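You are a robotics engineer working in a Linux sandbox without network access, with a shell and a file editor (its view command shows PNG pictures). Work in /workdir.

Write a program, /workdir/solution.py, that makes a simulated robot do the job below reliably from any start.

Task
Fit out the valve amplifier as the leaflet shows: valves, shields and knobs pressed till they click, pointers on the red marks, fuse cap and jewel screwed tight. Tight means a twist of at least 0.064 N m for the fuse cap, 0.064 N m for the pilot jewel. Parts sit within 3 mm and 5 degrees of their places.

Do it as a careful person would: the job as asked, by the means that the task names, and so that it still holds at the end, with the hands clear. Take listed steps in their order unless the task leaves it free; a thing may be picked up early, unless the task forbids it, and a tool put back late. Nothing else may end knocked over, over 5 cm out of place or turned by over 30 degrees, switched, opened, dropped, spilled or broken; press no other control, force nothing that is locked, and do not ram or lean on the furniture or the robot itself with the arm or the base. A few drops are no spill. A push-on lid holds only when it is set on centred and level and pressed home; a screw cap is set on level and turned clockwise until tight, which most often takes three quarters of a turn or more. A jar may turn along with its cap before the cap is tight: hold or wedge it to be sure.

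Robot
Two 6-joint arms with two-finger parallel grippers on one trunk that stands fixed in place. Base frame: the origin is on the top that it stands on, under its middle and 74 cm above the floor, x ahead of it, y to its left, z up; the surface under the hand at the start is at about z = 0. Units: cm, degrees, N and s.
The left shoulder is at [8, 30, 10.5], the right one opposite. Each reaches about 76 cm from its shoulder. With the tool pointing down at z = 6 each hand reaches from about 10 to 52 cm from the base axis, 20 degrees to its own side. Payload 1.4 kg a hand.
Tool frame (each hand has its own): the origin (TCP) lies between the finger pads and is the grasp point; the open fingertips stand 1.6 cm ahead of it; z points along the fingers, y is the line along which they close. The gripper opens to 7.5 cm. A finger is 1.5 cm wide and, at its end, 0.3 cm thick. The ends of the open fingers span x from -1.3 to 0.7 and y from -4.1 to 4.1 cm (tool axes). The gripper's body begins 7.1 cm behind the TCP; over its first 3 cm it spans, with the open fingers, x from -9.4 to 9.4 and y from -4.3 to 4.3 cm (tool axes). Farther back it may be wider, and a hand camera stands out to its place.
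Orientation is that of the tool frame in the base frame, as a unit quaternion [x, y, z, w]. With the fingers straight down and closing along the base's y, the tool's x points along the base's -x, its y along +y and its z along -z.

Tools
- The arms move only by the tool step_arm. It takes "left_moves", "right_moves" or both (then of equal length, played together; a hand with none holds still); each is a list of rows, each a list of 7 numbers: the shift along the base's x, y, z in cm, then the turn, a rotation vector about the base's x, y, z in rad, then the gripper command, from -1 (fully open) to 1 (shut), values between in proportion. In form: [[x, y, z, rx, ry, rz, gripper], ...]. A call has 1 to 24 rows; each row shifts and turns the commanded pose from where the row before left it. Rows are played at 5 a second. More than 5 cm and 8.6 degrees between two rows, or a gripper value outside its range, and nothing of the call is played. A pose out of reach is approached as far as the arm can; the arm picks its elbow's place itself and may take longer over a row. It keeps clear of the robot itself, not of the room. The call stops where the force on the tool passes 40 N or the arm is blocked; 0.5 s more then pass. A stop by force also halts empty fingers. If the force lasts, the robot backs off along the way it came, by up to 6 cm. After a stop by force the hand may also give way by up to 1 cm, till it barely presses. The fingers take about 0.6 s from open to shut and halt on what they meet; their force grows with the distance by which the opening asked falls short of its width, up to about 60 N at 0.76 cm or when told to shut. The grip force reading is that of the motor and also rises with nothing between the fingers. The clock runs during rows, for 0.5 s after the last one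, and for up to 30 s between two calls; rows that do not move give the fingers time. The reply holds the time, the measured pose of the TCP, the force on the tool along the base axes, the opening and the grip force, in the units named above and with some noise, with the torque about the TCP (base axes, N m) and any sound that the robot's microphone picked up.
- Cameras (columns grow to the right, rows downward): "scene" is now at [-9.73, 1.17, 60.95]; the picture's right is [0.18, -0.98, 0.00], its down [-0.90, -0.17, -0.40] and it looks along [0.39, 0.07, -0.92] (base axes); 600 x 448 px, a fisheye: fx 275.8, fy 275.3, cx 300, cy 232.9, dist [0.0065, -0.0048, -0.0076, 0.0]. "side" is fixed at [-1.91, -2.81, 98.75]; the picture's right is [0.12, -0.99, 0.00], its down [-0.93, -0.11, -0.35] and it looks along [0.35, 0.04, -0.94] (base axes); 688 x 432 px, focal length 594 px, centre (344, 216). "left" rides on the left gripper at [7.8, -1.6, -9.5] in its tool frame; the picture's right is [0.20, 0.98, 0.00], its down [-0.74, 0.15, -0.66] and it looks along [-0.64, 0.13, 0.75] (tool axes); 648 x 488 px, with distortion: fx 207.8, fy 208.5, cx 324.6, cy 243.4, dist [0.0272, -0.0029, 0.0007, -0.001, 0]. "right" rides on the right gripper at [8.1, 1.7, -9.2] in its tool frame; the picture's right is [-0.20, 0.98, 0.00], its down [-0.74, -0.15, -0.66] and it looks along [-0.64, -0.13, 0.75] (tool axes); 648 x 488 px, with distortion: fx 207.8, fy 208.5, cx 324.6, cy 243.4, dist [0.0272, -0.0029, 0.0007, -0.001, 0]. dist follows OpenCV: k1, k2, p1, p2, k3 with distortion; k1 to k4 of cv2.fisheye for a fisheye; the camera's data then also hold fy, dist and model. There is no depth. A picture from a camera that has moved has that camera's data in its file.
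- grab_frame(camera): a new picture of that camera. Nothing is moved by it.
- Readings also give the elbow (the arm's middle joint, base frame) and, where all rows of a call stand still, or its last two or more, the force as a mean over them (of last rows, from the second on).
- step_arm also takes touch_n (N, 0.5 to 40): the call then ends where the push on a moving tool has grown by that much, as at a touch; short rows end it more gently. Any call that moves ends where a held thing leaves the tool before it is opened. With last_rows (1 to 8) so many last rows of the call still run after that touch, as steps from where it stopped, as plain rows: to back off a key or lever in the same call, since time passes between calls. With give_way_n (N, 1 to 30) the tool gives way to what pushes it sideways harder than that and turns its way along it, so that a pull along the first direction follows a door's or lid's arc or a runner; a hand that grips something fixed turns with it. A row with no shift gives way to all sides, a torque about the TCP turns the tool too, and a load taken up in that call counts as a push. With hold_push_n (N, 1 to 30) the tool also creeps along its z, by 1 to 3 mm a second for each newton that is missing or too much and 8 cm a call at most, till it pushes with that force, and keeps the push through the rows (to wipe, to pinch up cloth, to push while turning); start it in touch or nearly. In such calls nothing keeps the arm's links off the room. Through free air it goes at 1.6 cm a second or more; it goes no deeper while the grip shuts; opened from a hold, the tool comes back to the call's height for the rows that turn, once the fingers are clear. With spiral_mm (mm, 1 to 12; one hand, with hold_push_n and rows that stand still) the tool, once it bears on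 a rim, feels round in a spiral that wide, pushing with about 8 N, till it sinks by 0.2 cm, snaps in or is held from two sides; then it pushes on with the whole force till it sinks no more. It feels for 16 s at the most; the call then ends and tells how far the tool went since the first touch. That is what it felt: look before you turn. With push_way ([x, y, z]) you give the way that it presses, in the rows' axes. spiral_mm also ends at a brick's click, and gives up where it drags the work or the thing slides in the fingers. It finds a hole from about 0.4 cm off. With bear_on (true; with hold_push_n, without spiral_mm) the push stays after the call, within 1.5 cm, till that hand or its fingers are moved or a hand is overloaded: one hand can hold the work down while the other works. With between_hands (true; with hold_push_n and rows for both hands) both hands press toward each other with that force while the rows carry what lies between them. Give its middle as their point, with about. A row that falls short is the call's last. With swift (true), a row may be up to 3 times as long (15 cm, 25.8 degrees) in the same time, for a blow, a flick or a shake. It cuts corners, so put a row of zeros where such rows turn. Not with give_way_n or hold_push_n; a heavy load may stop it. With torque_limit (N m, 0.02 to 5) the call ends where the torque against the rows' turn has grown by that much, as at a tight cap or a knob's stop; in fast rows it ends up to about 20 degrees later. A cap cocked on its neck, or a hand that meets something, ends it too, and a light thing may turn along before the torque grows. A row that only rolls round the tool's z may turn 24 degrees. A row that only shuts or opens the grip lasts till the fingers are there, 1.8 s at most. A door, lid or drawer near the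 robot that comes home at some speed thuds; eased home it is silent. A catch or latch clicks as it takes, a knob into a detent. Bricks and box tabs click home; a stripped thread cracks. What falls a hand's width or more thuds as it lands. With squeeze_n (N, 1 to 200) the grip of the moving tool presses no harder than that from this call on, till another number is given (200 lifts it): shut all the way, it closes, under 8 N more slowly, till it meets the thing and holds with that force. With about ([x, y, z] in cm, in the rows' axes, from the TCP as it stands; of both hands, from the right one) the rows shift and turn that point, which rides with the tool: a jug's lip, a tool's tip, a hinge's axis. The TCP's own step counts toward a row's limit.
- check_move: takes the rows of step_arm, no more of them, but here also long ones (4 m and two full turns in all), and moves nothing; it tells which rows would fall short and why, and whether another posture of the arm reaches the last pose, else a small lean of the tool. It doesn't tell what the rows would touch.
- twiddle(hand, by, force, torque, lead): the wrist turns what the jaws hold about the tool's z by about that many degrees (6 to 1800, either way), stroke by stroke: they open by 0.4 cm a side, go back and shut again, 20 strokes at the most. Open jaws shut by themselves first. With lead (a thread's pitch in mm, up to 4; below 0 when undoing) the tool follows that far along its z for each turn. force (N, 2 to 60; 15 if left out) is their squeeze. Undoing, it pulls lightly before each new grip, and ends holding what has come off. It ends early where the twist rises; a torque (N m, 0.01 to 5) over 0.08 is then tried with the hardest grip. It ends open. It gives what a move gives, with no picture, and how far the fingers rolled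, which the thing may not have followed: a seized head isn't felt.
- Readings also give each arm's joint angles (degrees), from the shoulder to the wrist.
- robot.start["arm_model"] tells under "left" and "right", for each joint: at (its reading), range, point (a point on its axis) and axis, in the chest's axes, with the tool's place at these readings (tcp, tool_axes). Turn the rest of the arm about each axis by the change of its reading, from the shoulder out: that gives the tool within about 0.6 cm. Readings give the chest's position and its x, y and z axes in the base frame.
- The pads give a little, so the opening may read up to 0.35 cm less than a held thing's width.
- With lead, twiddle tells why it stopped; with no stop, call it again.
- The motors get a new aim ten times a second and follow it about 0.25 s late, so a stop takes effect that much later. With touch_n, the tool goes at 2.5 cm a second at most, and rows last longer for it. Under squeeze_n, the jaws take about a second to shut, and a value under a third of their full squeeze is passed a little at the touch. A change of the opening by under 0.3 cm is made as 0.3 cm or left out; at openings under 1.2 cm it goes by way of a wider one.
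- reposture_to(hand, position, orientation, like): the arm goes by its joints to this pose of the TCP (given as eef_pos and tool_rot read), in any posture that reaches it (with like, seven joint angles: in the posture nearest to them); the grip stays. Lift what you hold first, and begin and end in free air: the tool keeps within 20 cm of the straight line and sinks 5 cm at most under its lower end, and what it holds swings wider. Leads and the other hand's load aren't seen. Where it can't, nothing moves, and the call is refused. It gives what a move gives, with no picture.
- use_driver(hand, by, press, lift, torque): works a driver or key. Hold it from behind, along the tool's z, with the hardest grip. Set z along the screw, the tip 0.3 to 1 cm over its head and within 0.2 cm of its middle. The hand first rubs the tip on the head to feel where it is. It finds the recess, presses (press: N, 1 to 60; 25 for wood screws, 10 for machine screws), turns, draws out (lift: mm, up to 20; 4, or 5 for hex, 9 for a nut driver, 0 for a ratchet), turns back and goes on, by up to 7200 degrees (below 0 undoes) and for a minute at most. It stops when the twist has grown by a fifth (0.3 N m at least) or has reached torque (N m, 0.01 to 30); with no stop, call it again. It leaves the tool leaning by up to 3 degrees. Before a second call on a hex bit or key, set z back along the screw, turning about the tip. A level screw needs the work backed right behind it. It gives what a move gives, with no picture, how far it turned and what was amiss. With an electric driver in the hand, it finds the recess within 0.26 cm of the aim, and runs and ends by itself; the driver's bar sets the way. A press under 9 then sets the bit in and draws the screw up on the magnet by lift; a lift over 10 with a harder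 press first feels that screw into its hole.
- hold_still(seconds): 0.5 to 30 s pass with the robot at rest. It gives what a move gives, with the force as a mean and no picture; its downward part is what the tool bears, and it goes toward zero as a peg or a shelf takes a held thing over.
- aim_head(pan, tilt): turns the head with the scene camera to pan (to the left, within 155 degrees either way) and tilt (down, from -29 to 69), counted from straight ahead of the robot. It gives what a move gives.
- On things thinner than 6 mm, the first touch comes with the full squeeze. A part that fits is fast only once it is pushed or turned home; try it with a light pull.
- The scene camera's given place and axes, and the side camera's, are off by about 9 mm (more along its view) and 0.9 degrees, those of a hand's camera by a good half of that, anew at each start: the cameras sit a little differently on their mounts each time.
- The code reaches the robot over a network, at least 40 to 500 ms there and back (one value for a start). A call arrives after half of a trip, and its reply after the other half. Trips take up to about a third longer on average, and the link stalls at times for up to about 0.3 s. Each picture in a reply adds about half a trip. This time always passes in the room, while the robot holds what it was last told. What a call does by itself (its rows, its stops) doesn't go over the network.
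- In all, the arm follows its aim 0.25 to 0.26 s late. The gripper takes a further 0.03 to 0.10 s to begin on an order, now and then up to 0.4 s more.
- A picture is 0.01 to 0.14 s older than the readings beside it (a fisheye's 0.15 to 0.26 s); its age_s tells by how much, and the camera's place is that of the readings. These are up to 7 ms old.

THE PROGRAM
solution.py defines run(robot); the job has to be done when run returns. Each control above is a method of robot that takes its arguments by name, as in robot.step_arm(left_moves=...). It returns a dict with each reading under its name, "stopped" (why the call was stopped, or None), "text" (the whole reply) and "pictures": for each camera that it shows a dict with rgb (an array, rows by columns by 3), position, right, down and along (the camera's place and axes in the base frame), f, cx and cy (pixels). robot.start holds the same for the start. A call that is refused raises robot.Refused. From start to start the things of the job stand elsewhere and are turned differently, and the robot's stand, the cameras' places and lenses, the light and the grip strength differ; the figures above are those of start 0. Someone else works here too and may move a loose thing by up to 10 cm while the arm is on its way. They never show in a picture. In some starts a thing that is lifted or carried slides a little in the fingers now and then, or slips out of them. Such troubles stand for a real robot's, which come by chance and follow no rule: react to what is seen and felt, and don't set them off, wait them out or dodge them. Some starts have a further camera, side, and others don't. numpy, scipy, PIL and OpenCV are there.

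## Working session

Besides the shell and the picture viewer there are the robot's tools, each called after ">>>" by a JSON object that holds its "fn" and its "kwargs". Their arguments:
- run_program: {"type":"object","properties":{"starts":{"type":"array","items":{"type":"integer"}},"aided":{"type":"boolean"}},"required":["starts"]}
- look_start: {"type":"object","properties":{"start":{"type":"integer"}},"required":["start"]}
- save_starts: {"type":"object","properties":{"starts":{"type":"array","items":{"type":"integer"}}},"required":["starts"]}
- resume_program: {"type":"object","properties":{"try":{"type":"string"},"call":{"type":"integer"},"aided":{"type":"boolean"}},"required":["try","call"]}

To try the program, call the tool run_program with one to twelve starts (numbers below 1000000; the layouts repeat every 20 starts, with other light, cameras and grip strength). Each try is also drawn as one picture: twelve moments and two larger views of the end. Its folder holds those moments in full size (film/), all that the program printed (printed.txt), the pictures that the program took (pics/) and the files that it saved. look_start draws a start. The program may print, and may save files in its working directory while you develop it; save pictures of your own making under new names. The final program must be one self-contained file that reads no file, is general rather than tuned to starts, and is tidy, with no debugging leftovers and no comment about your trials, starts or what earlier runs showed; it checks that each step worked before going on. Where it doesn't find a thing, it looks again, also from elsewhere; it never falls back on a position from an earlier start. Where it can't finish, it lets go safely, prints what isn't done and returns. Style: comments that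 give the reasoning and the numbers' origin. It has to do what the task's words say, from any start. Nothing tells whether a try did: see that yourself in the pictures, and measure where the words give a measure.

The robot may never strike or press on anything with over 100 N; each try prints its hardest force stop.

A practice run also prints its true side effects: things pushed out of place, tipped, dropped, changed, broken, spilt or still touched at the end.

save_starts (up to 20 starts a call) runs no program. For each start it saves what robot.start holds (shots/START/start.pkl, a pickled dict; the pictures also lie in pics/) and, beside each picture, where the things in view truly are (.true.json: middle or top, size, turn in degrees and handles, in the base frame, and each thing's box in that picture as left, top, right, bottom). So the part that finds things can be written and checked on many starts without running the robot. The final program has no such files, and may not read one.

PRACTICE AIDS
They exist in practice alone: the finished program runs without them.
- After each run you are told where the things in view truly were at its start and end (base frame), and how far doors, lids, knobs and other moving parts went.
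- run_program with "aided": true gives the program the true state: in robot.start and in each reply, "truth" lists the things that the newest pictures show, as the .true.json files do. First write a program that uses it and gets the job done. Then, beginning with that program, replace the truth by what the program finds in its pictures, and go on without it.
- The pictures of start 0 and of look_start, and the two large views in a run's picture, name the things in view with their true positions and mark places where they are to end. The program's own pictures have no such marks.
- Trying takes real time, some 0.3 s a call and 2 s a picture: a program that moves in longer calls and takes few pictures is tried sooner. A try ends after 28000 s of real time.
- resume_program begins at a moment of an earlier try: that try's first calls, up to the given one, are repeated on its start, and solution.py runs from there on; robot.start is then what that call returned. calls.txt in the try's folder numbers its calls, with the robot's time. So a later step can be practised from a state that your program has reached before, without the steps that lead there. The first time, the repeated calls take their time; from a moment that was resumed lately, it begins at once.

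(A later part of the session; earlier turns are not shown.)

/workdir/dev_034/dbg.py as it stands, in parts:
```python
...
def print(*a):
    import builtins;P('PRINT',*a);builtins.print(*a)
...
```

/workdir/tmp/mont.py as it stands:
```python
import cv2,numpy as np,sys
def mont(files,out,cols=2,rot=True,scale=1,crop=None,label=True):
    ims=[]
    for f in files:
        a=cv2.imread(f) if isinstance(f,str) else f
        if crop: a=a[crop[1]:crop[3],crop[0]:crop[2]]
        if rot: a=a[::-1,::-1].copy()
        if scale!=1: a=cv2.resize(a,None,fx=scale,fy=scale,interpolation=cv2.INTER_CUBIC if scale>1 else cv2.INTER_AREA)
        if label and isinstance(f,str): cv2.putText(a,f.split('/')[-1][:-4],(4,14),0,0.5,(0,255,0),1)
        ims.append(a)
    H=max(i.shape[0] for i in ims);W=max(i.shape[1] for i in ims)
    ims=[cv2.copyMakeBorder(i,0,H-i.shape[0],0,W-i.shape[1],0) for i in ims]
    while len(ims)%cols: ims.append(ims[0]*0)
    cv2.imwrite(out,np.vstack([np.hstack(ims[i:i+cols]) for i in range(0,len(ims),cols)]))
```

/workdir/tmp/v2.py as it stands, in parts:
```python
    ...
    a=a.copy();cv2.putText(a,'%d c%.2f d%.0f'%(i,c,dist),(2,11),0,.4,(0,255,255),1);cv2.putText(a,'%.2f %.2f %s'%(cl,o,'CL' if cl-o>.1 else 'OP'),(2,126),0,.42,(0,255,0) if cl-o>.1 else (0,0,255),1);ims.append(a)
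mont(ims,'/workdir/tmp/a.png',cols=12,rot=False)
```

>>> {"fn": "run_program", "kwargs": {"starts": [110,111,112,114,117,120,125,127,128,129], "aided": false}}

```text
start 110: the program ran to its end; ended at 1508 s after 681 calls; force stops 0; side effects: none; picture: runs/034_start110/film.png
truly, at the start (base frame, cm): amplifier chassis middle [32.5, -3.0, 6.4], turned -90.0 degrees; mains fuse middle [34.5, 28.0, 2.7], turned -90.0 degrees; rectifier valve middle [34.5, 21.5, 5.6], turned -90.0 degrees; power valve middle [41.0, 28.0, 6.3], turned -90.0 degrees; power valve middle [41.0, 21.5, 6.3], turned -90.0 degrees; preamp valve middle [41.5, -26.5, 3.8], turned -90.0 degrees; preamp valve middle [41.5, -31.5, 3.8], turned -90.0 degrees; preamp valve middle [41.5, -36.5, 3.8], turned -90.0 degrees; valve shield middle [34.0, -24.5, 4.0], turned -90.0 degrees; valve shield middle [34.0, -30.7, 4.0], turned -90.0 degrees; valve shield middle [34.0, -36.9, 4.0], turned -90.0 degrees; fuse cap middle [26.8, 27.0, 2.5], turned -90.0 degrees; pilot jewel middle [26.8, 20.5, 2.1], turned -90.0 degrees; pointer knob middle [27.0, -24.1, 2.2], turned -55.0 degrees; pointer knob middle [26.9, -30.6, 2.2], turned -140.0 degrees; pointer knob middle [27.0, -36.5, 2.2], turned -75.0 degrees
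truly, at the end (base frame, cm): amplifier chassis middle [32.5, -3.0, 6.4], turned -90.0 degrees; rectifier valve middle [37.3, 2.8, 10.5], turned -143.0 degrees; power valve middle [37.3, -8.8, 11.2], turned -157.0 degrees; power valve middle [37.3, -3.0, 11.2], turned -142.0 degrees; preamp valve middle [32.1, 2.8, 9.3], turned -76.0 degrees; preamp valve middle [32.1, -3.0, 9.3], turned -73.0 degrees; preamp valve middle [32.1, -8.8, 9.3], turned -62.0 degrees; valve shield middle [32.1, 2.8, 9.4], turned -92.0 degrees; valve shield middle [32.1, -3.0, 9.4], turned -74.0 degrees; valve shield middle [32.1, -8.8, 9.4], turned -39.0 degrees; fuse cap middle [30.3, 9.2, 8.8], turned -106.0 degrees; pilot jewel middle [30.3, -15.2, 7.8], turned -108.0 degrees; pointer knob middle [27.5, 2.8, 7.9], turned -90.0 degrees; pointer knob middle [27.5, -3.0, 7.9], turned -90.0 degrees; pointer knob middle [27.5, -8.8, 7.9], turned -91.0 degrees; amplifier job board middle [34.0, -3.0, 1.5], turned -90.0 degrees
All parts are fitted.

start 111: the program ran to its end; ended at 1587 s after 721 calls; force stops 1, the hardest at 40 N; side effects: none; picture: runs/034_start111/film.png
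truly, at the start (base frame, cm): amplifier chassis middle [33.3, 1.5, 6.4], turned -89.0 degrees; mains fuse middle [34.8, 32.6, 2.7], turned -89.0 degrees; rectifier valve middle [34.9, 26.1, 5.6], turned -89.0 degrees; power valve middle [41.3, 32.7, 6.3], turned -89.0 degrees; power valve middle [41.4, 26.2, 6.3], turned -89.0 degrees; preamp valve middle [42.7, -21.8, 3.8], turned -89.0 degrees; preamp valve middle [42.8, -26.8, 3.8], turned -89.0 degrees; preamp valve middle [42.9, -31.8, 3.8], turned -89.0 degrees; valve shield middle [35.2, -19.9, 4.0], turned -89.0 degrees; valve shield middle [35.3, -26.1, 4.0], turned -89.0 degrees; valve shield middle [35.4, -32.3, 4.0], turned -89.0 degrees; fuse cap middle [27.1, 31.4, 2.5], turned -89.0 degrees; pilot jewel middle [27.2, 24.9, 2.1], turned -89.0 degrees; pointer knob middle [28.2, -19.6, 2.2], turned -54.0 degrees; pointer knob middle [28.2, -26.1, 2.2], turned -139.0 degrees; pointer knob middle [28.4, -32.1, 2.2], turned -74.0 degrees
truly, at the end (base frame, cm): amplifier chassis middle [33.3, 1.5, 6.4], turned -89.0 degrees; rectifier valve middle [38.0, 7.4, 10.5], turned -146.0 degrees; power valve middle [38.2, -4.2, 11.2], turned -170.0 degrees; power valve middle [38.1, 1.6, 11.2], turned -154.0 degrees; preamp valve middle [32.8, 7.3, 9.3], turned -76.0 degrees; preamp valve middle [32.9, 1.5, 9.3], turned -84.0 degrees; preamp valve middle [33.0, -4.3, 9.3], turned -71.0 degrees; valve shield middle [32.8, 7.3, 9.4], turned -92.0 degrees; valve shield middle [32.9, 1.5, 9.4], turned -76.0 degrees; valve shield middle [33.0, -4.3, 9.4], turned -48.0 degrees; fuse cap middle [30.9, 13.7, 8.8], turned -102.0 degrees; pilot jewel middle [31.3, -10.7, 7.8], turned -152.0 degrees; pointer knob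 middle [28.2, 7.2, 7.9], turned -90.0 degrees; pointer knob middle [28.3, 1.4, 7.9], turned -89.0 degrees; pointer knob middle [28.4, -4.4, 7.9], turned -89.0 degrees; amplifier job board middle [34.8, 1.5, 1.5], turned -89.0 degrees
All parts are fitted.

start 112: the program ran to its end; ended at 1305 s after 665 calls; force stops 0; side effects: none; picture: runs/034_start112/film.png
truly, at the start (base frame, cm): amplifier chassis middle [32.8, 5.4, 6.4], turned -89.0 degrees; mains fuse middle [34.1, 36.5, 2.7], turned -89.0 degrees; rectifier valve middle [34.2, 30.0, 5.6], turned -89.0 degrees; power valve middle [40.6, 36.6, 6.3], turned -89.0 degrees; power valve middle [40.7, 30.1, 6.3], turned -89.0 degrees; preamp valve middle [42.4, -17.9, 3.8], turned -89.0 degrees; preamp valve middle [42.5, -22.9, 3.8], turned -89.0 degrees; preamp valve middle [42.6, -27.9, 3.8], turned -89.0 degrees; valve shield middle [34.8, -16.0, 4.0], turned -89.0 degrees; valve shield middle [35.0, -22.2, 4.0], turned -89.0 degrees; valve shield middle [35.1, -28.4, 4.0], turned -89.0 degrees; fuse cap middle [26.4, 35.3, 2.5], turned -89.0 degrees; pilot jewel middle [26.6, 28.8, 2.1], turned -89.0 degrees; pointer knob middle [27.8, -15.8, 2.2], turned -54.0 degrees; pointer knob middle [27.9, -22.3, 2.2], turned -139.0 degrees; pointer knob middle [28.1, -28.2, 2.2], turned -74.0 degrees
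truly, at the end (base frame, cm): amplifier chassis middle [32.8, 5.4, 6.4], turned -89.0 degrees; rectifier valve middle [37.5, 11.3, 10.5], turned -150.0 degrees; power valve middle [37.8, -0.3, 11.2], turned 126.0 degrees; power valve middle [37.6, 5.5, 11.2], turned -147.0 degrees; preamp valve middle [32.3, 11.2, 9.3], turned -69.0 degrees; preamp valve middle [32.4, 5.4, 9.3], turned -86.0 degrees; preamp valve middle [32.6, -0.4, 9.3], turned -84.0 degrees; valve shield middle [32.3, 11.2, 9.4], turned -87.0 degrees; valve shield middle [32.4, 5.4, 9.4], turned -90.0 degrees; valve shield middle [32.6, -0.4, 9.4], turned -64.0 degrees; fuse cap middle [30.3, 17.5, 8.8], turned -101.0 degrees; pilot jewel middle [30.9, -6.9, 7.8], turned -131.0 degrees; pointer knob middle [27.6, 11.1, 7.9], turned -89.0 degrees; pointer knob middle [27.8, 5.3, 7.9], turned -89.0 degrees; pointer knob middle [27.9, -0.5, 7.9], turned -89.0 degrees; amplifier job board middle [34.3, 5.4, 1.5], turned -89.0 degrees
All parts are fitted.

start 114: the program ran to its end; ended at 1601 s after 699 calls; force stops 0; side effects: none; picture: runs/034_start114/film.png
truly, at the start (base frame, cm): amplifier chassis middle [32.6, 2.5, 6.4], turned -90.0 degrees; mains fuse middle [34.8, 33.4, 2.7], turned -90.0 degrees; rectifier valve middle [34.7, 26.9, 5.6], turned -90.0 degrees; power valve middle [41.3, 33.4, 6.3], turned -90.0 degrees; power valve middle [41.2, 26.9, 6.3], turned -90.0 degrees; preamp valve middle [41.5, -21.1, 3.8], turned -90.0 degrees; preamp valve middle [41.4, -26.1, 3.8], turned -90.0 degrees; preamp valve middle [41.4, -31.1, 3.8], turned -90.0 degrees; valve shield middle [34.0, -19.0, 4.0], turned -90.0 degrees; valve shield middle [34.0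, -25.2, 4.0], turned -90.0 degrees; valve shield middle [33.9, -31.4, 4.0], turned -90.0 degrees; fuse cap middle [27.1, 32.5, 2.5], turned -90.0 degrees; pilot jewel middle [27.0, 26.0, 2.1], turned -90.0 degrees; pointer knob middle [27.0, -18.6, 2.2], turned -55.0 degrees; pointer knob middle [26.9, -25.1, 2.2], turned -140.0 degrees; pointer knob middle [26.9, -31.0, 2.2], turned -75.0 degrees
truly, at the end (base frame, cm): amplifier chassis middle [32.6, 2.4, 6.4], turned -90.0 degrees; rectifier valve middle [37.4, 8.2, 10.5], turned -149.0 degrees; power valve middle [37.4, -3.4, 11.2], turned -174.0 degrees; power valve middle [37.4, 2.4, 11.2], turned -146.0 degrees; preamp valve middle [32.2, 8.3, 9.3], turned -76.0 degrees; preamp valve middle [32.2, 2.5, 9.3], turned -84.0 degrees; preamp valve middle [32.2, -3.3, 9.3], turned -81.0 degrees; valve shield middle [32.2, 8.2, 9.4], turned -87.0 degrees; valve shield middle [32.2, 2.4, 9.4], turned -98.0 degrees; valve shield middle [32.2, -3.4, 9.4], turned -51.0 degrees; fuse cap middle [30.5, 14.7, 8.8], turned -109.0 degrees; pilot jewel middle [30.3, -9.7, 7.8], turned -129.0 degrees; pointer knob middle [27.6, 8.3, 7.9], turned -91.0 degrees; pointer knob middle [27.5, 2.5, 7.9], turned -90.0 degrees; pointer knob middle [27.5, -3.3, 7.9], turned -90.0 degrees; amplifier job board middle [34.1, 2.4, 1.5], turned -90.0 degrees
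All parts are fitted.

start 117: the program ran to its end; ended at 1508 s after 653 calls; force stops 0; side effects: none; picture: runs/034_start117/film.png
truly, at the start (base frame, cm): amplifier chassis middle [32.6, 1.8, 6.4], turned -90.0 degrees; mains fuse middle [34.7, 32.8, 2.7], turned -90.0 degrees; rectifier valve middle [34.6, 26.3, 5.6], turned -90.0 degrees; power valve middle [41.2, 32.8, 6.3], turned -90.0 degrees; power valve middle [41.1, 26.3, 6.3], turned -90.0 degrees; preamp valve middle [41.6, -21.7, 3.8], turned -90.0 degrees; preamp valve middle [41.6, -26.7, 3.8], turned -90.0 degrees; preamp valve middle [41.6, -31.7, 3.8], turned -90.0 degrees; valve shield middle [34.1, -19.7, 4.0], turned -90.0 degrees; valve shield middle [34.1, -25.9, 4.0], turned -90.0 degrees; valve shield middle [34.1, -32.1, 4.0], turned -90.0 degrees; fuse cap middle [27.0, 31.8, 2.5], turned -90.0 degrees; pilot jewel middle [26.9, 25.3, 2.1], turned -90.0 degrees; pointer knob middle [27.1, -19.3, 2.2], turned -55.0 degrees; pointer knob middle [27.0, -25.8, 2.2], turned -140.0 degrees; pointer knob middle [27.1, -31.7, 2.2], turned -75.0 degrees
truly, at the end (base frame, cm): amplifier chassis middle [32.6, 1.8, 6.4], turned -90.0 degrees; rectifier valve middle [37.4, 7.6, 10.5], turned -149.0 degrees; power valve middle [37.4, -4.0, 11.2], turned -173.0 degrees; power valve middle [37.4, 1.8, 11.2], turned -146.0 degrees; preamp valve middle [32.2, 7.6, 9.3], turned -68.0 degrees; preamp valve middle [32.2, 1.8, 9.3], turned -85.0 degrees; preamp valve middle [32.2, -4.0, 9.3], turned -82.0 degrees; valve shield middle [32.2, 7.6, 9.4], turned -86.0 degrees; valve shield middle [32.2, 1.8, 9.4], turned -89.0 degrees; valve shield middle [32.2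, -4.0, 9.4], turned -60.0 degrees; fuse cap middle [30.4, 14.0, 8.8], turned -96.0 degrees; pilot jewel middle [30.4, -10.4, 7.8], turned -124.0 degrees; pointer knob middle [27.6, 7.6, 7.9], turned -90.0 degrees; pointer knob middle [27.5, 1.8, 7.9], turned -90.0 degrees; pointer knob middle [27.5, -4.0, 7.9], turned -90.0 degrees; amplifier job board middle [34.1, 1.8, 1.5], turned -90.0 degrees
All parts are fitted.

start 120: the program ran to its end; ended at 1335 s after 705 calls; force stops 0; side effects: none; picture: runs/034_start120/film.png
truly, at the start (base frame, cm): amplifier chassis middle [33.3, 2.1, 6.4], turned -91.0 degrees; mains fuse middle [35.8, 33.1, 2.7], turned -91.0 degrees; rectifier valve middle [35.7, 26.6, 5.6], turned -91.0 degrees; power valve middle [42.3, 33.0, 6.3], turned -91.0 degrees; power valve middle [42.2, 26.5, 6.3], turned -91.0 degrees; preamp valve middle [41.9, -21.5, 3.8], turned -91.0 degrees; preamp valve middle [41.8, -26.5, 3.8], turned -91.0 degrees; preamp valve middle [41.7, -31.5, 3.8], turned -91.0 degrees; valve shield middle [34.4, -19.4, 4.0], turned -91.0 degrees; valve shield middle [34.3, -25.6, 4.0], turned -91.0 degrees; valve shield middle [34.2, -31.8, 4.0], turned -91.0 degrees; fuse cap middle [28.1, 32.2, 2.5], turned -91.0 degrees; pilot jewel middle [28.0, 25.7, 2.1], turned -91.0 degrees; pointer knob middle [27.4, -18.8, 2.2], turned -56.0 degrees; pointer knob middle [27.3, -25.3, 2.2], turned -141.0 degrees; pointer knob middle [27.3, -31.3, 2.2], turned -76.0 degrees
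truly, at the end (base frame, cm): amplifier chassis middle [33.3, 2.1, 6.4], turned -91.0 degrees; rectifier valve middle [38.2, 7.8, 10.5], turned -160.0 degrees; power valve middle [38.0, -3.8, 11.2], turned 177.0 degrees; power valve middle [38.1, 2.0, 11.2], turned -147.0 degrees; preamp valve middle [33.0, 7.9, 9.3], turned -70.0 degrees; preamp valve middle [32.9, 2.1, 9.3], turned -87.0 degrees; preamp valve middle [32.8, -3.7, 9.3], turned -73.0 degrees; valve shield middle [33.0, 7.9, 9.4], turned -87.0 degrees; valve shield middle [32.9, 2.1, 9.4], turned -90.0 degrees; valve shield middle [32.8, -3.7, 9.4], turned -62.0 degrees; fuse cap middle [31.3, 14.4, 8.8], turned -126.0 degrees; pilot jewel middle [30.9, -10.0, 7.8], turned -135.0 degrees; pointer knob middle [28.3, 8.0, 7.9], turned -91.0 degrees; pointer knob middle [28.2, 2.2, 7.9], turned -91.0 degrees; pointer knob middle [28.1, -3.6, 7.9], turned -91.0 degrees; amplifier job board middle [34.8, 2.1, 1.5], turned -91.0 degrees
All parts are fitted.

start 125: the program ran to its end; ended at 1461 s after 717 calls; force stops 0; side effects: none; picture: runs/034_start125/film.png
truly, at the start (base frame, cm): amplifier chassis middle [27.5, -2.6, 6.4], turned -91.0 degrees; mains fuse middle [30.2, 28.3, 2.7], turned -91.0 degrees; rectifier valve middle [30.1, 21.8, 5.6], turned -91.0 degrees; power valve middle [36.7, 28.1, 6.3], turned -91.0 degrees; power valve middle [36.6, 21.6, 6.3], turned -91.0 degrees; preamp valve middle [35.9, -26.4, 3.8], turned -91.0 degrees; preamp valve middle [35.8, -31.4, 3.8], turned -91.0 degrees; preamp valve middle [35.6, -36.4, 3.8], turned -91.0 degrees; valve shield middle [28.4, -24.2, 4.0], turned -91.0 degrees; valve shield middle [28.3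, -30.4, 4.0], turned -91.0 degrees; valve shield middle [28.1, -36.6, 4.0], turned -91.0 degrees; fuse cap middle [22.5, 27.5, 2.5], turned -91.0 degrees; pilot jewel middle [22.3, 21.0, 2.1], turned -91.0 degrees; pointer knob middle [21.4, -23.6, 2.2], turned -56.0 degrees; pointer knob middle [21.2, -30.1, 2.2], turned -141.0 degrees; pointer knob middle [21.2, -36.0, 2.2], turned -76.0 degrees
truly, at the end (base frame, cm): amplifier chassis middle [27.5, -2.6, 6.4], turned -91.0 degrees; rectifier valve middle [32.4, 3.0, 10.5], turned -159.0 degrees; power valve middle [32.1, -8.6, 11.2], turned -164.0 degrees; power valve middle [32.3, -2.8, 11.2], turned -148.0 degrees; preamp valve middle [27.2, 3.2, 9.3], turned -81.0 degrees; preamp valve middle [27.1, -2.6, 9.3], turned -85.0 degrees; preamp valve middle [26.9, -8.4, 9.3], turned -71.0 degrees; valve shield middle [27.2, 3.2, 9.4], turned -68.0 degrees; valve shield middle [27.1, -2.6, 9.4], turned -47.0 degrees; valve shield middle [26.9, -8.4, 9.4], turned -17.0 degrees; fuse cap middle [25.6, 9.6, 8.8], turned -106.0 degrees; pilot jewel middle [25.0, -14.8, 7.8], turned -109.0 degrees; pointer knob middle [22.3, -8.3, 7.9], turned -92.0 degrees; pointer knob middle [22.6, 3.3, 7.9], turned -92.0 degrees; pointer knob middle [22.4, -2.5, 7.9], turned -92.0 degrees; amplifier job board middle [29.0, -2.7, 1.5], turned -91.0 degrees
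All parts are fitted.

start 127: the program ran to its end; ended at 1306 s after 683 calls; force stops 0; side effects: none; picture: runs/034_start127/film.png
truly, at the start (base frame, cm): amplifier chassis middle [28.2, 1.7, 6.4], turned -92.0 degrees; mains fuse middle [31.2, 32.7, 2.7], turned -92.0 degrees; rectifier valve middle [31.0, 26.2, 5.6], turned -92.0 degrees; power valve middle [37.7, 32.4, 6.3], turned -92.0 degrees; power valve middle [37.5, 25.9, 6.3], turned -92.0 degrees; preamp valve middle [36.4, -22.0, 3.8], turned -92.0 degrees; preamp valve middle [36.2, -27.0, 3.8], turned -92.0 degrees; preamp valve middle [36.1, -32.0, 3.8], turned -92.0 degrees; valve shield middle [29.0, -19.8, 4.0], turned -92.0 degrees; valve shield middle [28.8, -26.0, 4.0], turned -92.0 degrees; valve shield middle [28.6, -32.2, 4.0], turned -92.0 degrees; fuse cap middle [23.5, 31.9, 2.5], turned -92.0 degrees; pilot jewel middle [23.3, 25.4, 2.1], turned -92.0 degrees; pointer knob middle [22.0, -19.1, 2.2], turned -57.0 degrees; pointer knob middle [21.7, -25.6, 2.2], turned -142.0 degrees; pointer knob middle [21.6, -31.6, 2.2], turned -77.0 degrees
truly, at the end (base frame, cm): amplifier chassis middle [28.2, 1.7, 6.4], turned -92.0 degrees; rectifier valve middle [33.2, 7.4, 10.5], turned -154.0 degrees; power valve middle [32.8, -4.2, 11.2], turned 180.0 degrees; power valve middle [33.0, 1.6, 11.2], turned -142.0 degrees; preamp valve middle [28.0, 7.6, 9.3], turned -77.0 degrees; preamp valve middle [27.8, 1.8, 9.3], turned -91.0 degrees; preamp valve middle [27.6, -4.0, 9.3], turned -77.0 degrees; valve shield middle [28.0, 7.5, 9.4], turned -96.0 degrees; valve shield middle [27.8, 1.7, 9.4], turned -56.0 degrees; valve shield middle [27.6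, -4.0, 9.4], turned -34.0 degrees; fuse cap middle [26.4, 14.0, 8.8], turned -55.0 degrees; pilot jewel middle [25.6, -10.4, 7.8], turned -111.0 degrees; pointer knob middle [23.3, 7.7, 7.9], turned -92.0 degrees; pointer knob middle [23.1, 1.9, 7.9], turned -92.0 degrees; pointer knob middle [23.0, -3.9, 7.9], turned -92.0 degrees; amplifier job board middle [29.7, 1.7, 1.5], turned -92.0 degrees
All parts are fitted.

start 128: the program ran to its end; ended at 1497 s after 755 calls; force stops 0; side effects: none; picture: runs/034_start128/film.png
truly, at the start (base frame, cm): amplifier chassis middle [27.5, -3.0, 6.4], turned -90.0 degrees; rectifier valve middle [29.5, 21.5, 5.6], turned -90.0 degrees; power valve middle [36.0, 28.0, 6.3], turned -90.0 degrees; power valve middle [36.0, 21.5, 6.3], turned -90.0 degrees; preamp valve middle [36.5, -26.5, 3.8], turned -90.0 degrees; preamp valve middle [36.5, -31.5, 3.8], turned -90.0 degrees; preamp valve middle [36.5, -36.5, 3.8], turned -90.0 degrees; valve shield middle [29.0, -24.5, 4.0], turned -90.0 degrees; valve shield middle [29.0, -30.7, 4.0], turned -90.0 degrees; valve shield middle [29.0, -36.9, 4.0], turned -90.0 degrees; fuse cap middle [21.8, 27.0, 2.5], turned -90.0 degrees; pilot jewel middle [21.8, 20.5, 2.1], turned -90.0 degrees; pointer knob middle [22.0, -24.1, 2.2], turned -55.0 degrees; pointer knob middle [21.9, -30.6, 2.2], turned -140.0 degrees; pointer knob middle [22.0, -36.5, 2.2], turned -75.0 degrees; amplifier leaflet middle [54.7, -1.8, 13.3], turned -87.0 degrees
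truly, at the end (base frame, cm): amplifier chassis middle [27.5, -3.0, 6.4], turned -90.0 degrees; rectifier valve middle [32.3, 2.8, 10.5], turned -136.0 degrees; power valve middle [32.3, -8.8, 11.2], turned -162.0 degrees; power valve middle [32.3, -3.0, 11.2], turned -145.0 degrees; preamp valve middle [27.1, 2.8, 9.3], turned -71.0 degrees; preamp valve middle [27.1, -3.0, 9.3], turned -67.0 degrees; preamp valve middle [27.1, -8.8, 9.3], turned -65.0 degrees; valve shield middle [27.1, 2.8, 9.4], turned -87.0 degrees; valve shield middle [27.1, -3.0, 9.4], turned -68.0 degrees; valve shield middle [27.1, -8.8, 9.4], turned -51.0 degrees; fuse cap middle [25.3, 9.2, 8.8], turned -103.0 degrees; pilot jewel middle [25.3, -15.2, 7.8], turned -85.0 degrees; pointer knob middle [22.5, -3.0, 7.9], turned -91.0 degrees; pointer knob middle [22.5, 2.8, 7.9], turned -90.0 degrees; pointer knob middle [22.5, -8.8, 7.9], turned -90.0 degrees; amplifier job board middle [29.0, -3.0, 1.5], turned -90.0 degrees
All parts are fitted.

start 129: the program ran to its end; ended at 1596 s after 695 calls; force stops 0; side effects: none; picture: runs/034_start129/film.png
truly, at the start (base frame, cm): amplifier chassis middle [32.5, 7.0, 6.4], turned -90.0 degrees; mains fuse middle [34.5, 38.0, 2.7], turned -90.0 degrees; rectifier valve middle [34.5, 31.5, 5.6], turned -90.0 degrees; power valve middle [41.0, 38.0, 6.3], turned -90.0 degrees; power valve middle [41.0, 31.5, 6.3], turned -90.0 degrees; preamp valve middle [41.5, -16.5, 3.8], turned -90.0 degrees; preamp valve middle [41.5, -21.5, 3.8], turned -90.0 degrees; preamp valve middle [41.5, -26.5, 3.8], turned -90.0 degrees; valve shield middle [34.0, -14.5, 4.0], turned -90.0 degrees; valve shield middle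 [34.0, -20.7, 4.0], turned -90.0 degrees; valve shield middle [34.0, -26.9, 4.0], turned -90.0 degrees; fuse cap middle [26.8, 37.0, 2.5], turned -90.0 degrees; pilot jewel middle [26.8, 30.5, 2.1], turned -90.0 degrees; pointer knob middle [27.0, -14.1, 2.2], turned -55.0 degrees; pointer knob middle [26.9, -20.6, 2.2], turned -140.0 degrees; pointer knob middle [27.0, -26.5, 2.2], turned -75.0 degrees
truly, at the end (base frame, cm): amplifier chassis middle [32.5, 7.0, 6.4], turned -90.0 degrees; rectifier valve middle [37.3, 12.8, 10.5], turned -154.0 degrees; power valve middle [37.3, 1.2, 11.2], turned 121.0 degrees; power valve middle [37.3, 7.0, 11.2], turned -151.0 degrees; preamp valve middle [32.1, 12.8, 9.3], turned -82.0 degrees; preamp valve middle [32.1, 7.0, 9.3], turned -88.0 degrees; preamp valve middle [32.1, 1.2, 9.3], turned -85.0 degrees; valve shield middle [32.1, 12.8, 9.4], turned -154.0 degrees; valve shield middle [32.1, 7.0, 9.4], turned -89.0 degrees; valve shield middle [32.1, 1.2, 9.4], turned -66.0 degrees; fuse cap middle [30.3, 19.2, 8.8], turned -112.0 degrees; pilot jewel middle [30.3, -5.2, 7.8], turned -139.0 degrees; pointer knob middle [27.4, 12.8, 7.9], turned -90.0 degrees; pointer knob middle [27.4, 7.0, 7.9], turned -90.0 degrees; pointer knob middle [27.4, 1.2, 7.9], turned -90.0 degrees; amplifier job board middle [34.0, 7.0, 1.5], turned -90.0 degrees
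All parts are fitted.
```

```bash
cd /workdir; md5sum solution.py sol_034.py runs/034_start*/solution.py | awk '{print $1}' | sort | uniq -c; for d in runs/034_start*; do echo "$d: $(cat $d/printed.txt | tr '\n' '|')"; done; ls runs/034_start111/film; grep -i -n "stop\|force" runs/034_start111/calls.txt | head -5; head -3 runs/034_start111/calls.txt | cut -c1-200; cd tmp; python3 - <<'EOF'
import glob,cv2,numpy as np
from mont import mont
ims=[]
for d in sorted(glob.glob('/workdir/runs/034_start*')):
    a=cv2.imread(d+'/film.png');print(d[-3:],a.shape,end='; ')
    f=sorted(glob.glob(d+'/film/*'))[-1];b=cv2.imread(f);b=cv2.resize(b,(480,int(480*b.shape[0]/b.shape[1])),interpolation=cv2.INTER_AREA)
    cv2.putText(b,d[-3:],(4,40),0,.8,(0,255,0),2);ims.append(b)
mont(ims,'/workdir/tmp/a.png',cols=4,rot=False)
EOF
```

```text
     12 670d74fc50600444c756c10a1241666d
runs/034_start110: All parts are fitted.|
runs/034_start111: All parts are fitted.|
runs/034_start112: All parts are fitted.|
runs/034_start114: All parts are fitted.|
runs/034_start117: All parts are fitted.|
runs/034_start120: All parts are fitted.|
runs/034_start125: All parts are fitted.|
runs/034_start127: All parts are fitted.|
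runs/034_start128: All parts are fitted.|
runs/034_start129: All parts are fitted.|
00_0s.png
01_31s.png
02_104s.png
03_158s.png
04_254s.png
05_361s.png
06_557s.png
07_765s.png
08_953s.png
09_1118s.png
10_1379s.png
11_1587s.png
1 1.9 s step_arm
2 3.9 s step_arm
3 5.5 s aim_head
110 (1000, 1280, 3); 111 (1000, 1280, 3); 112 (1000, 1280, 3); 114 (1000, 1280, 3); 117 (1000, 1280, 3); 120 (1000, 1280, 3); 125 (1000, 1280, 3); 127 (1000, 1280, 3); 128 (1000, 1280, 3); 129 (1000, 1280, 3); 
```

View /workdir/tmp/a.png

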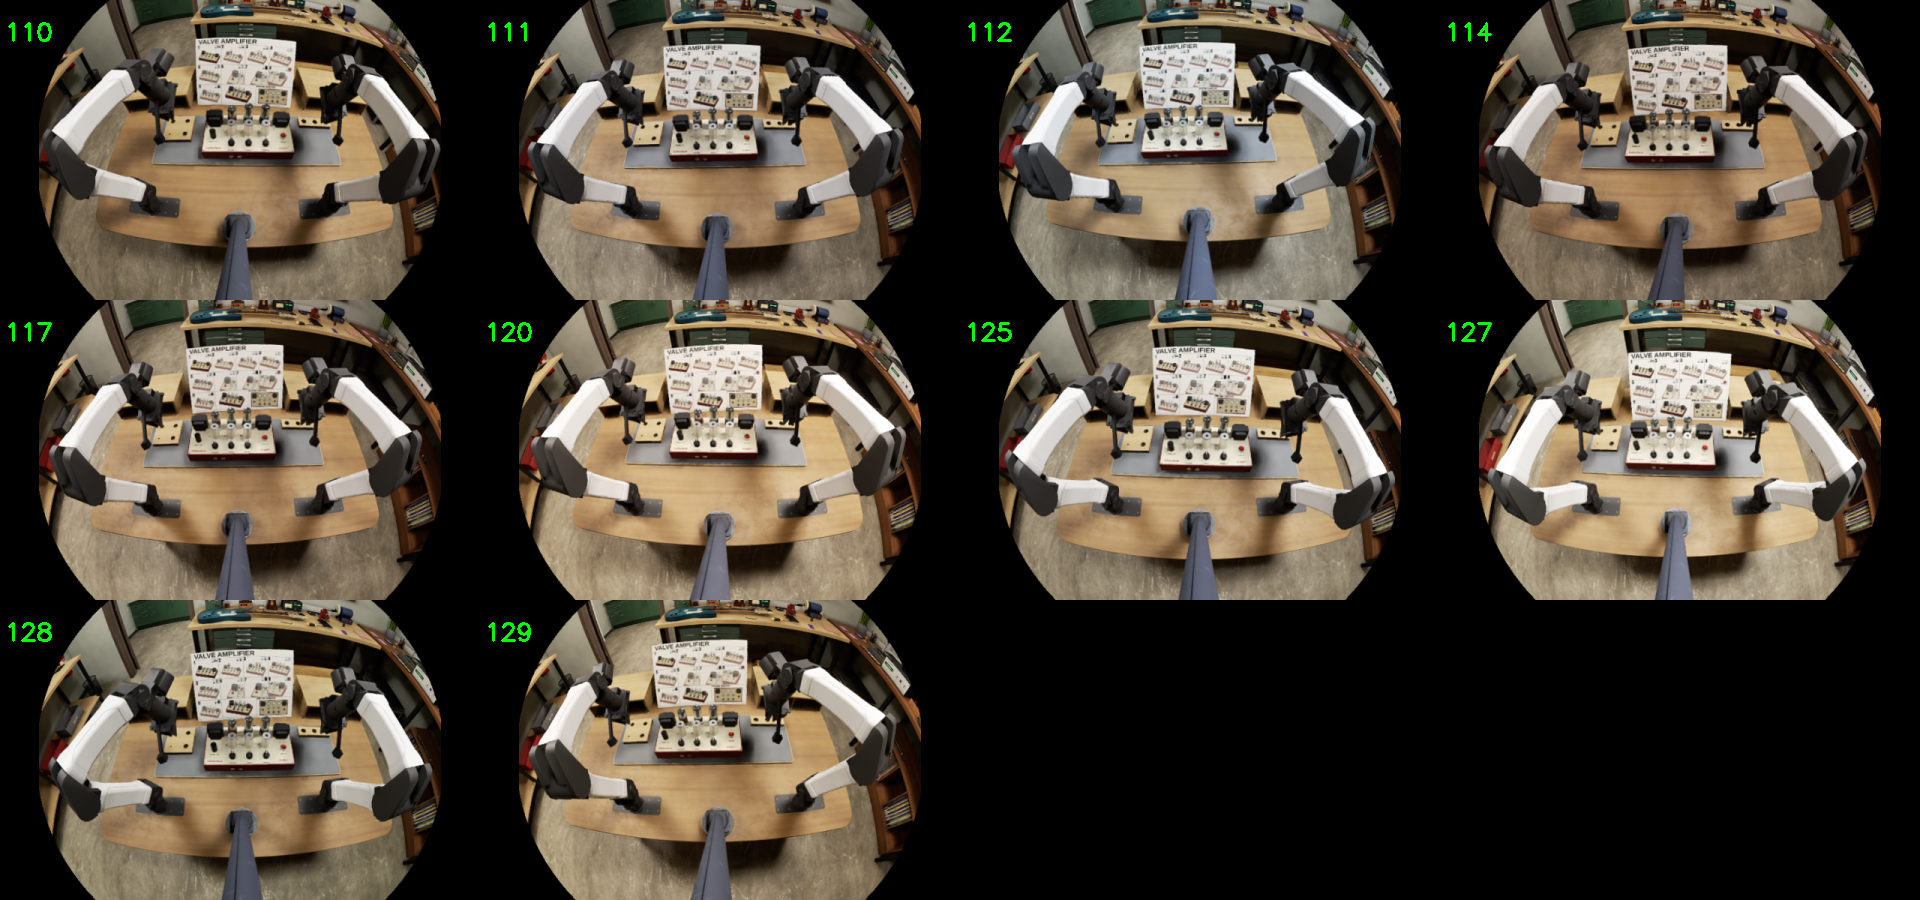

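View /workdir/runs/034_start111/film.png

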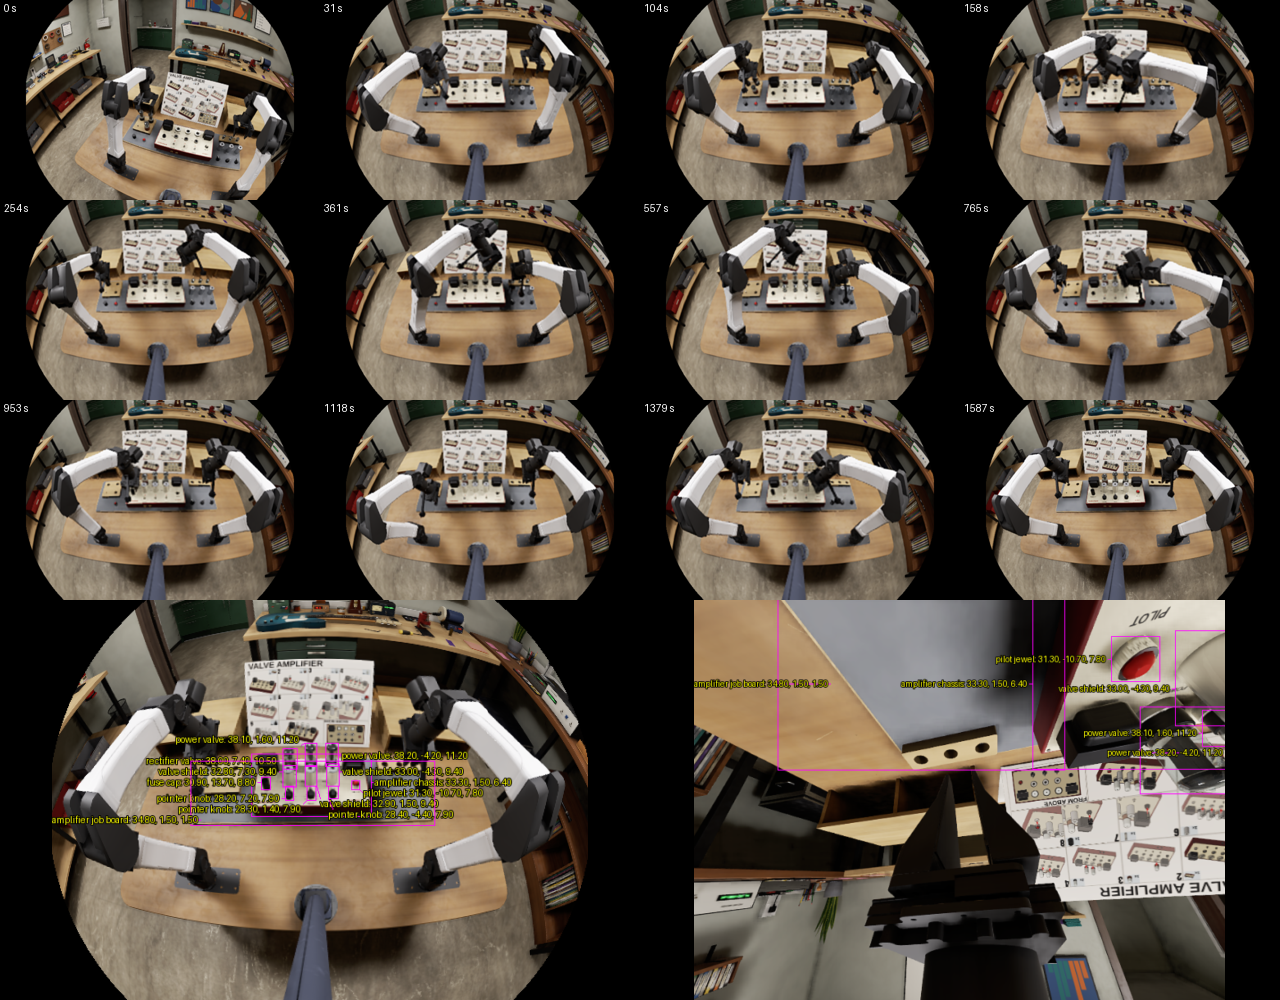

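```bash
cd /workdir; md5sum solution.py sol_034.py 2>/dev/null; python3 -m py_compile solution.py && echo compiles; wc -l solution.py; grep -nE "open\(|pickle|\.load\(|imread|imwrite|truth|\.save\(" solution.py | head
```

```text
670d74fc50600444c756c10a1241666d  solution.py
670d74fc50600444c756c10a1241666d  sol_034.py
compiles
2020 solution.py
```

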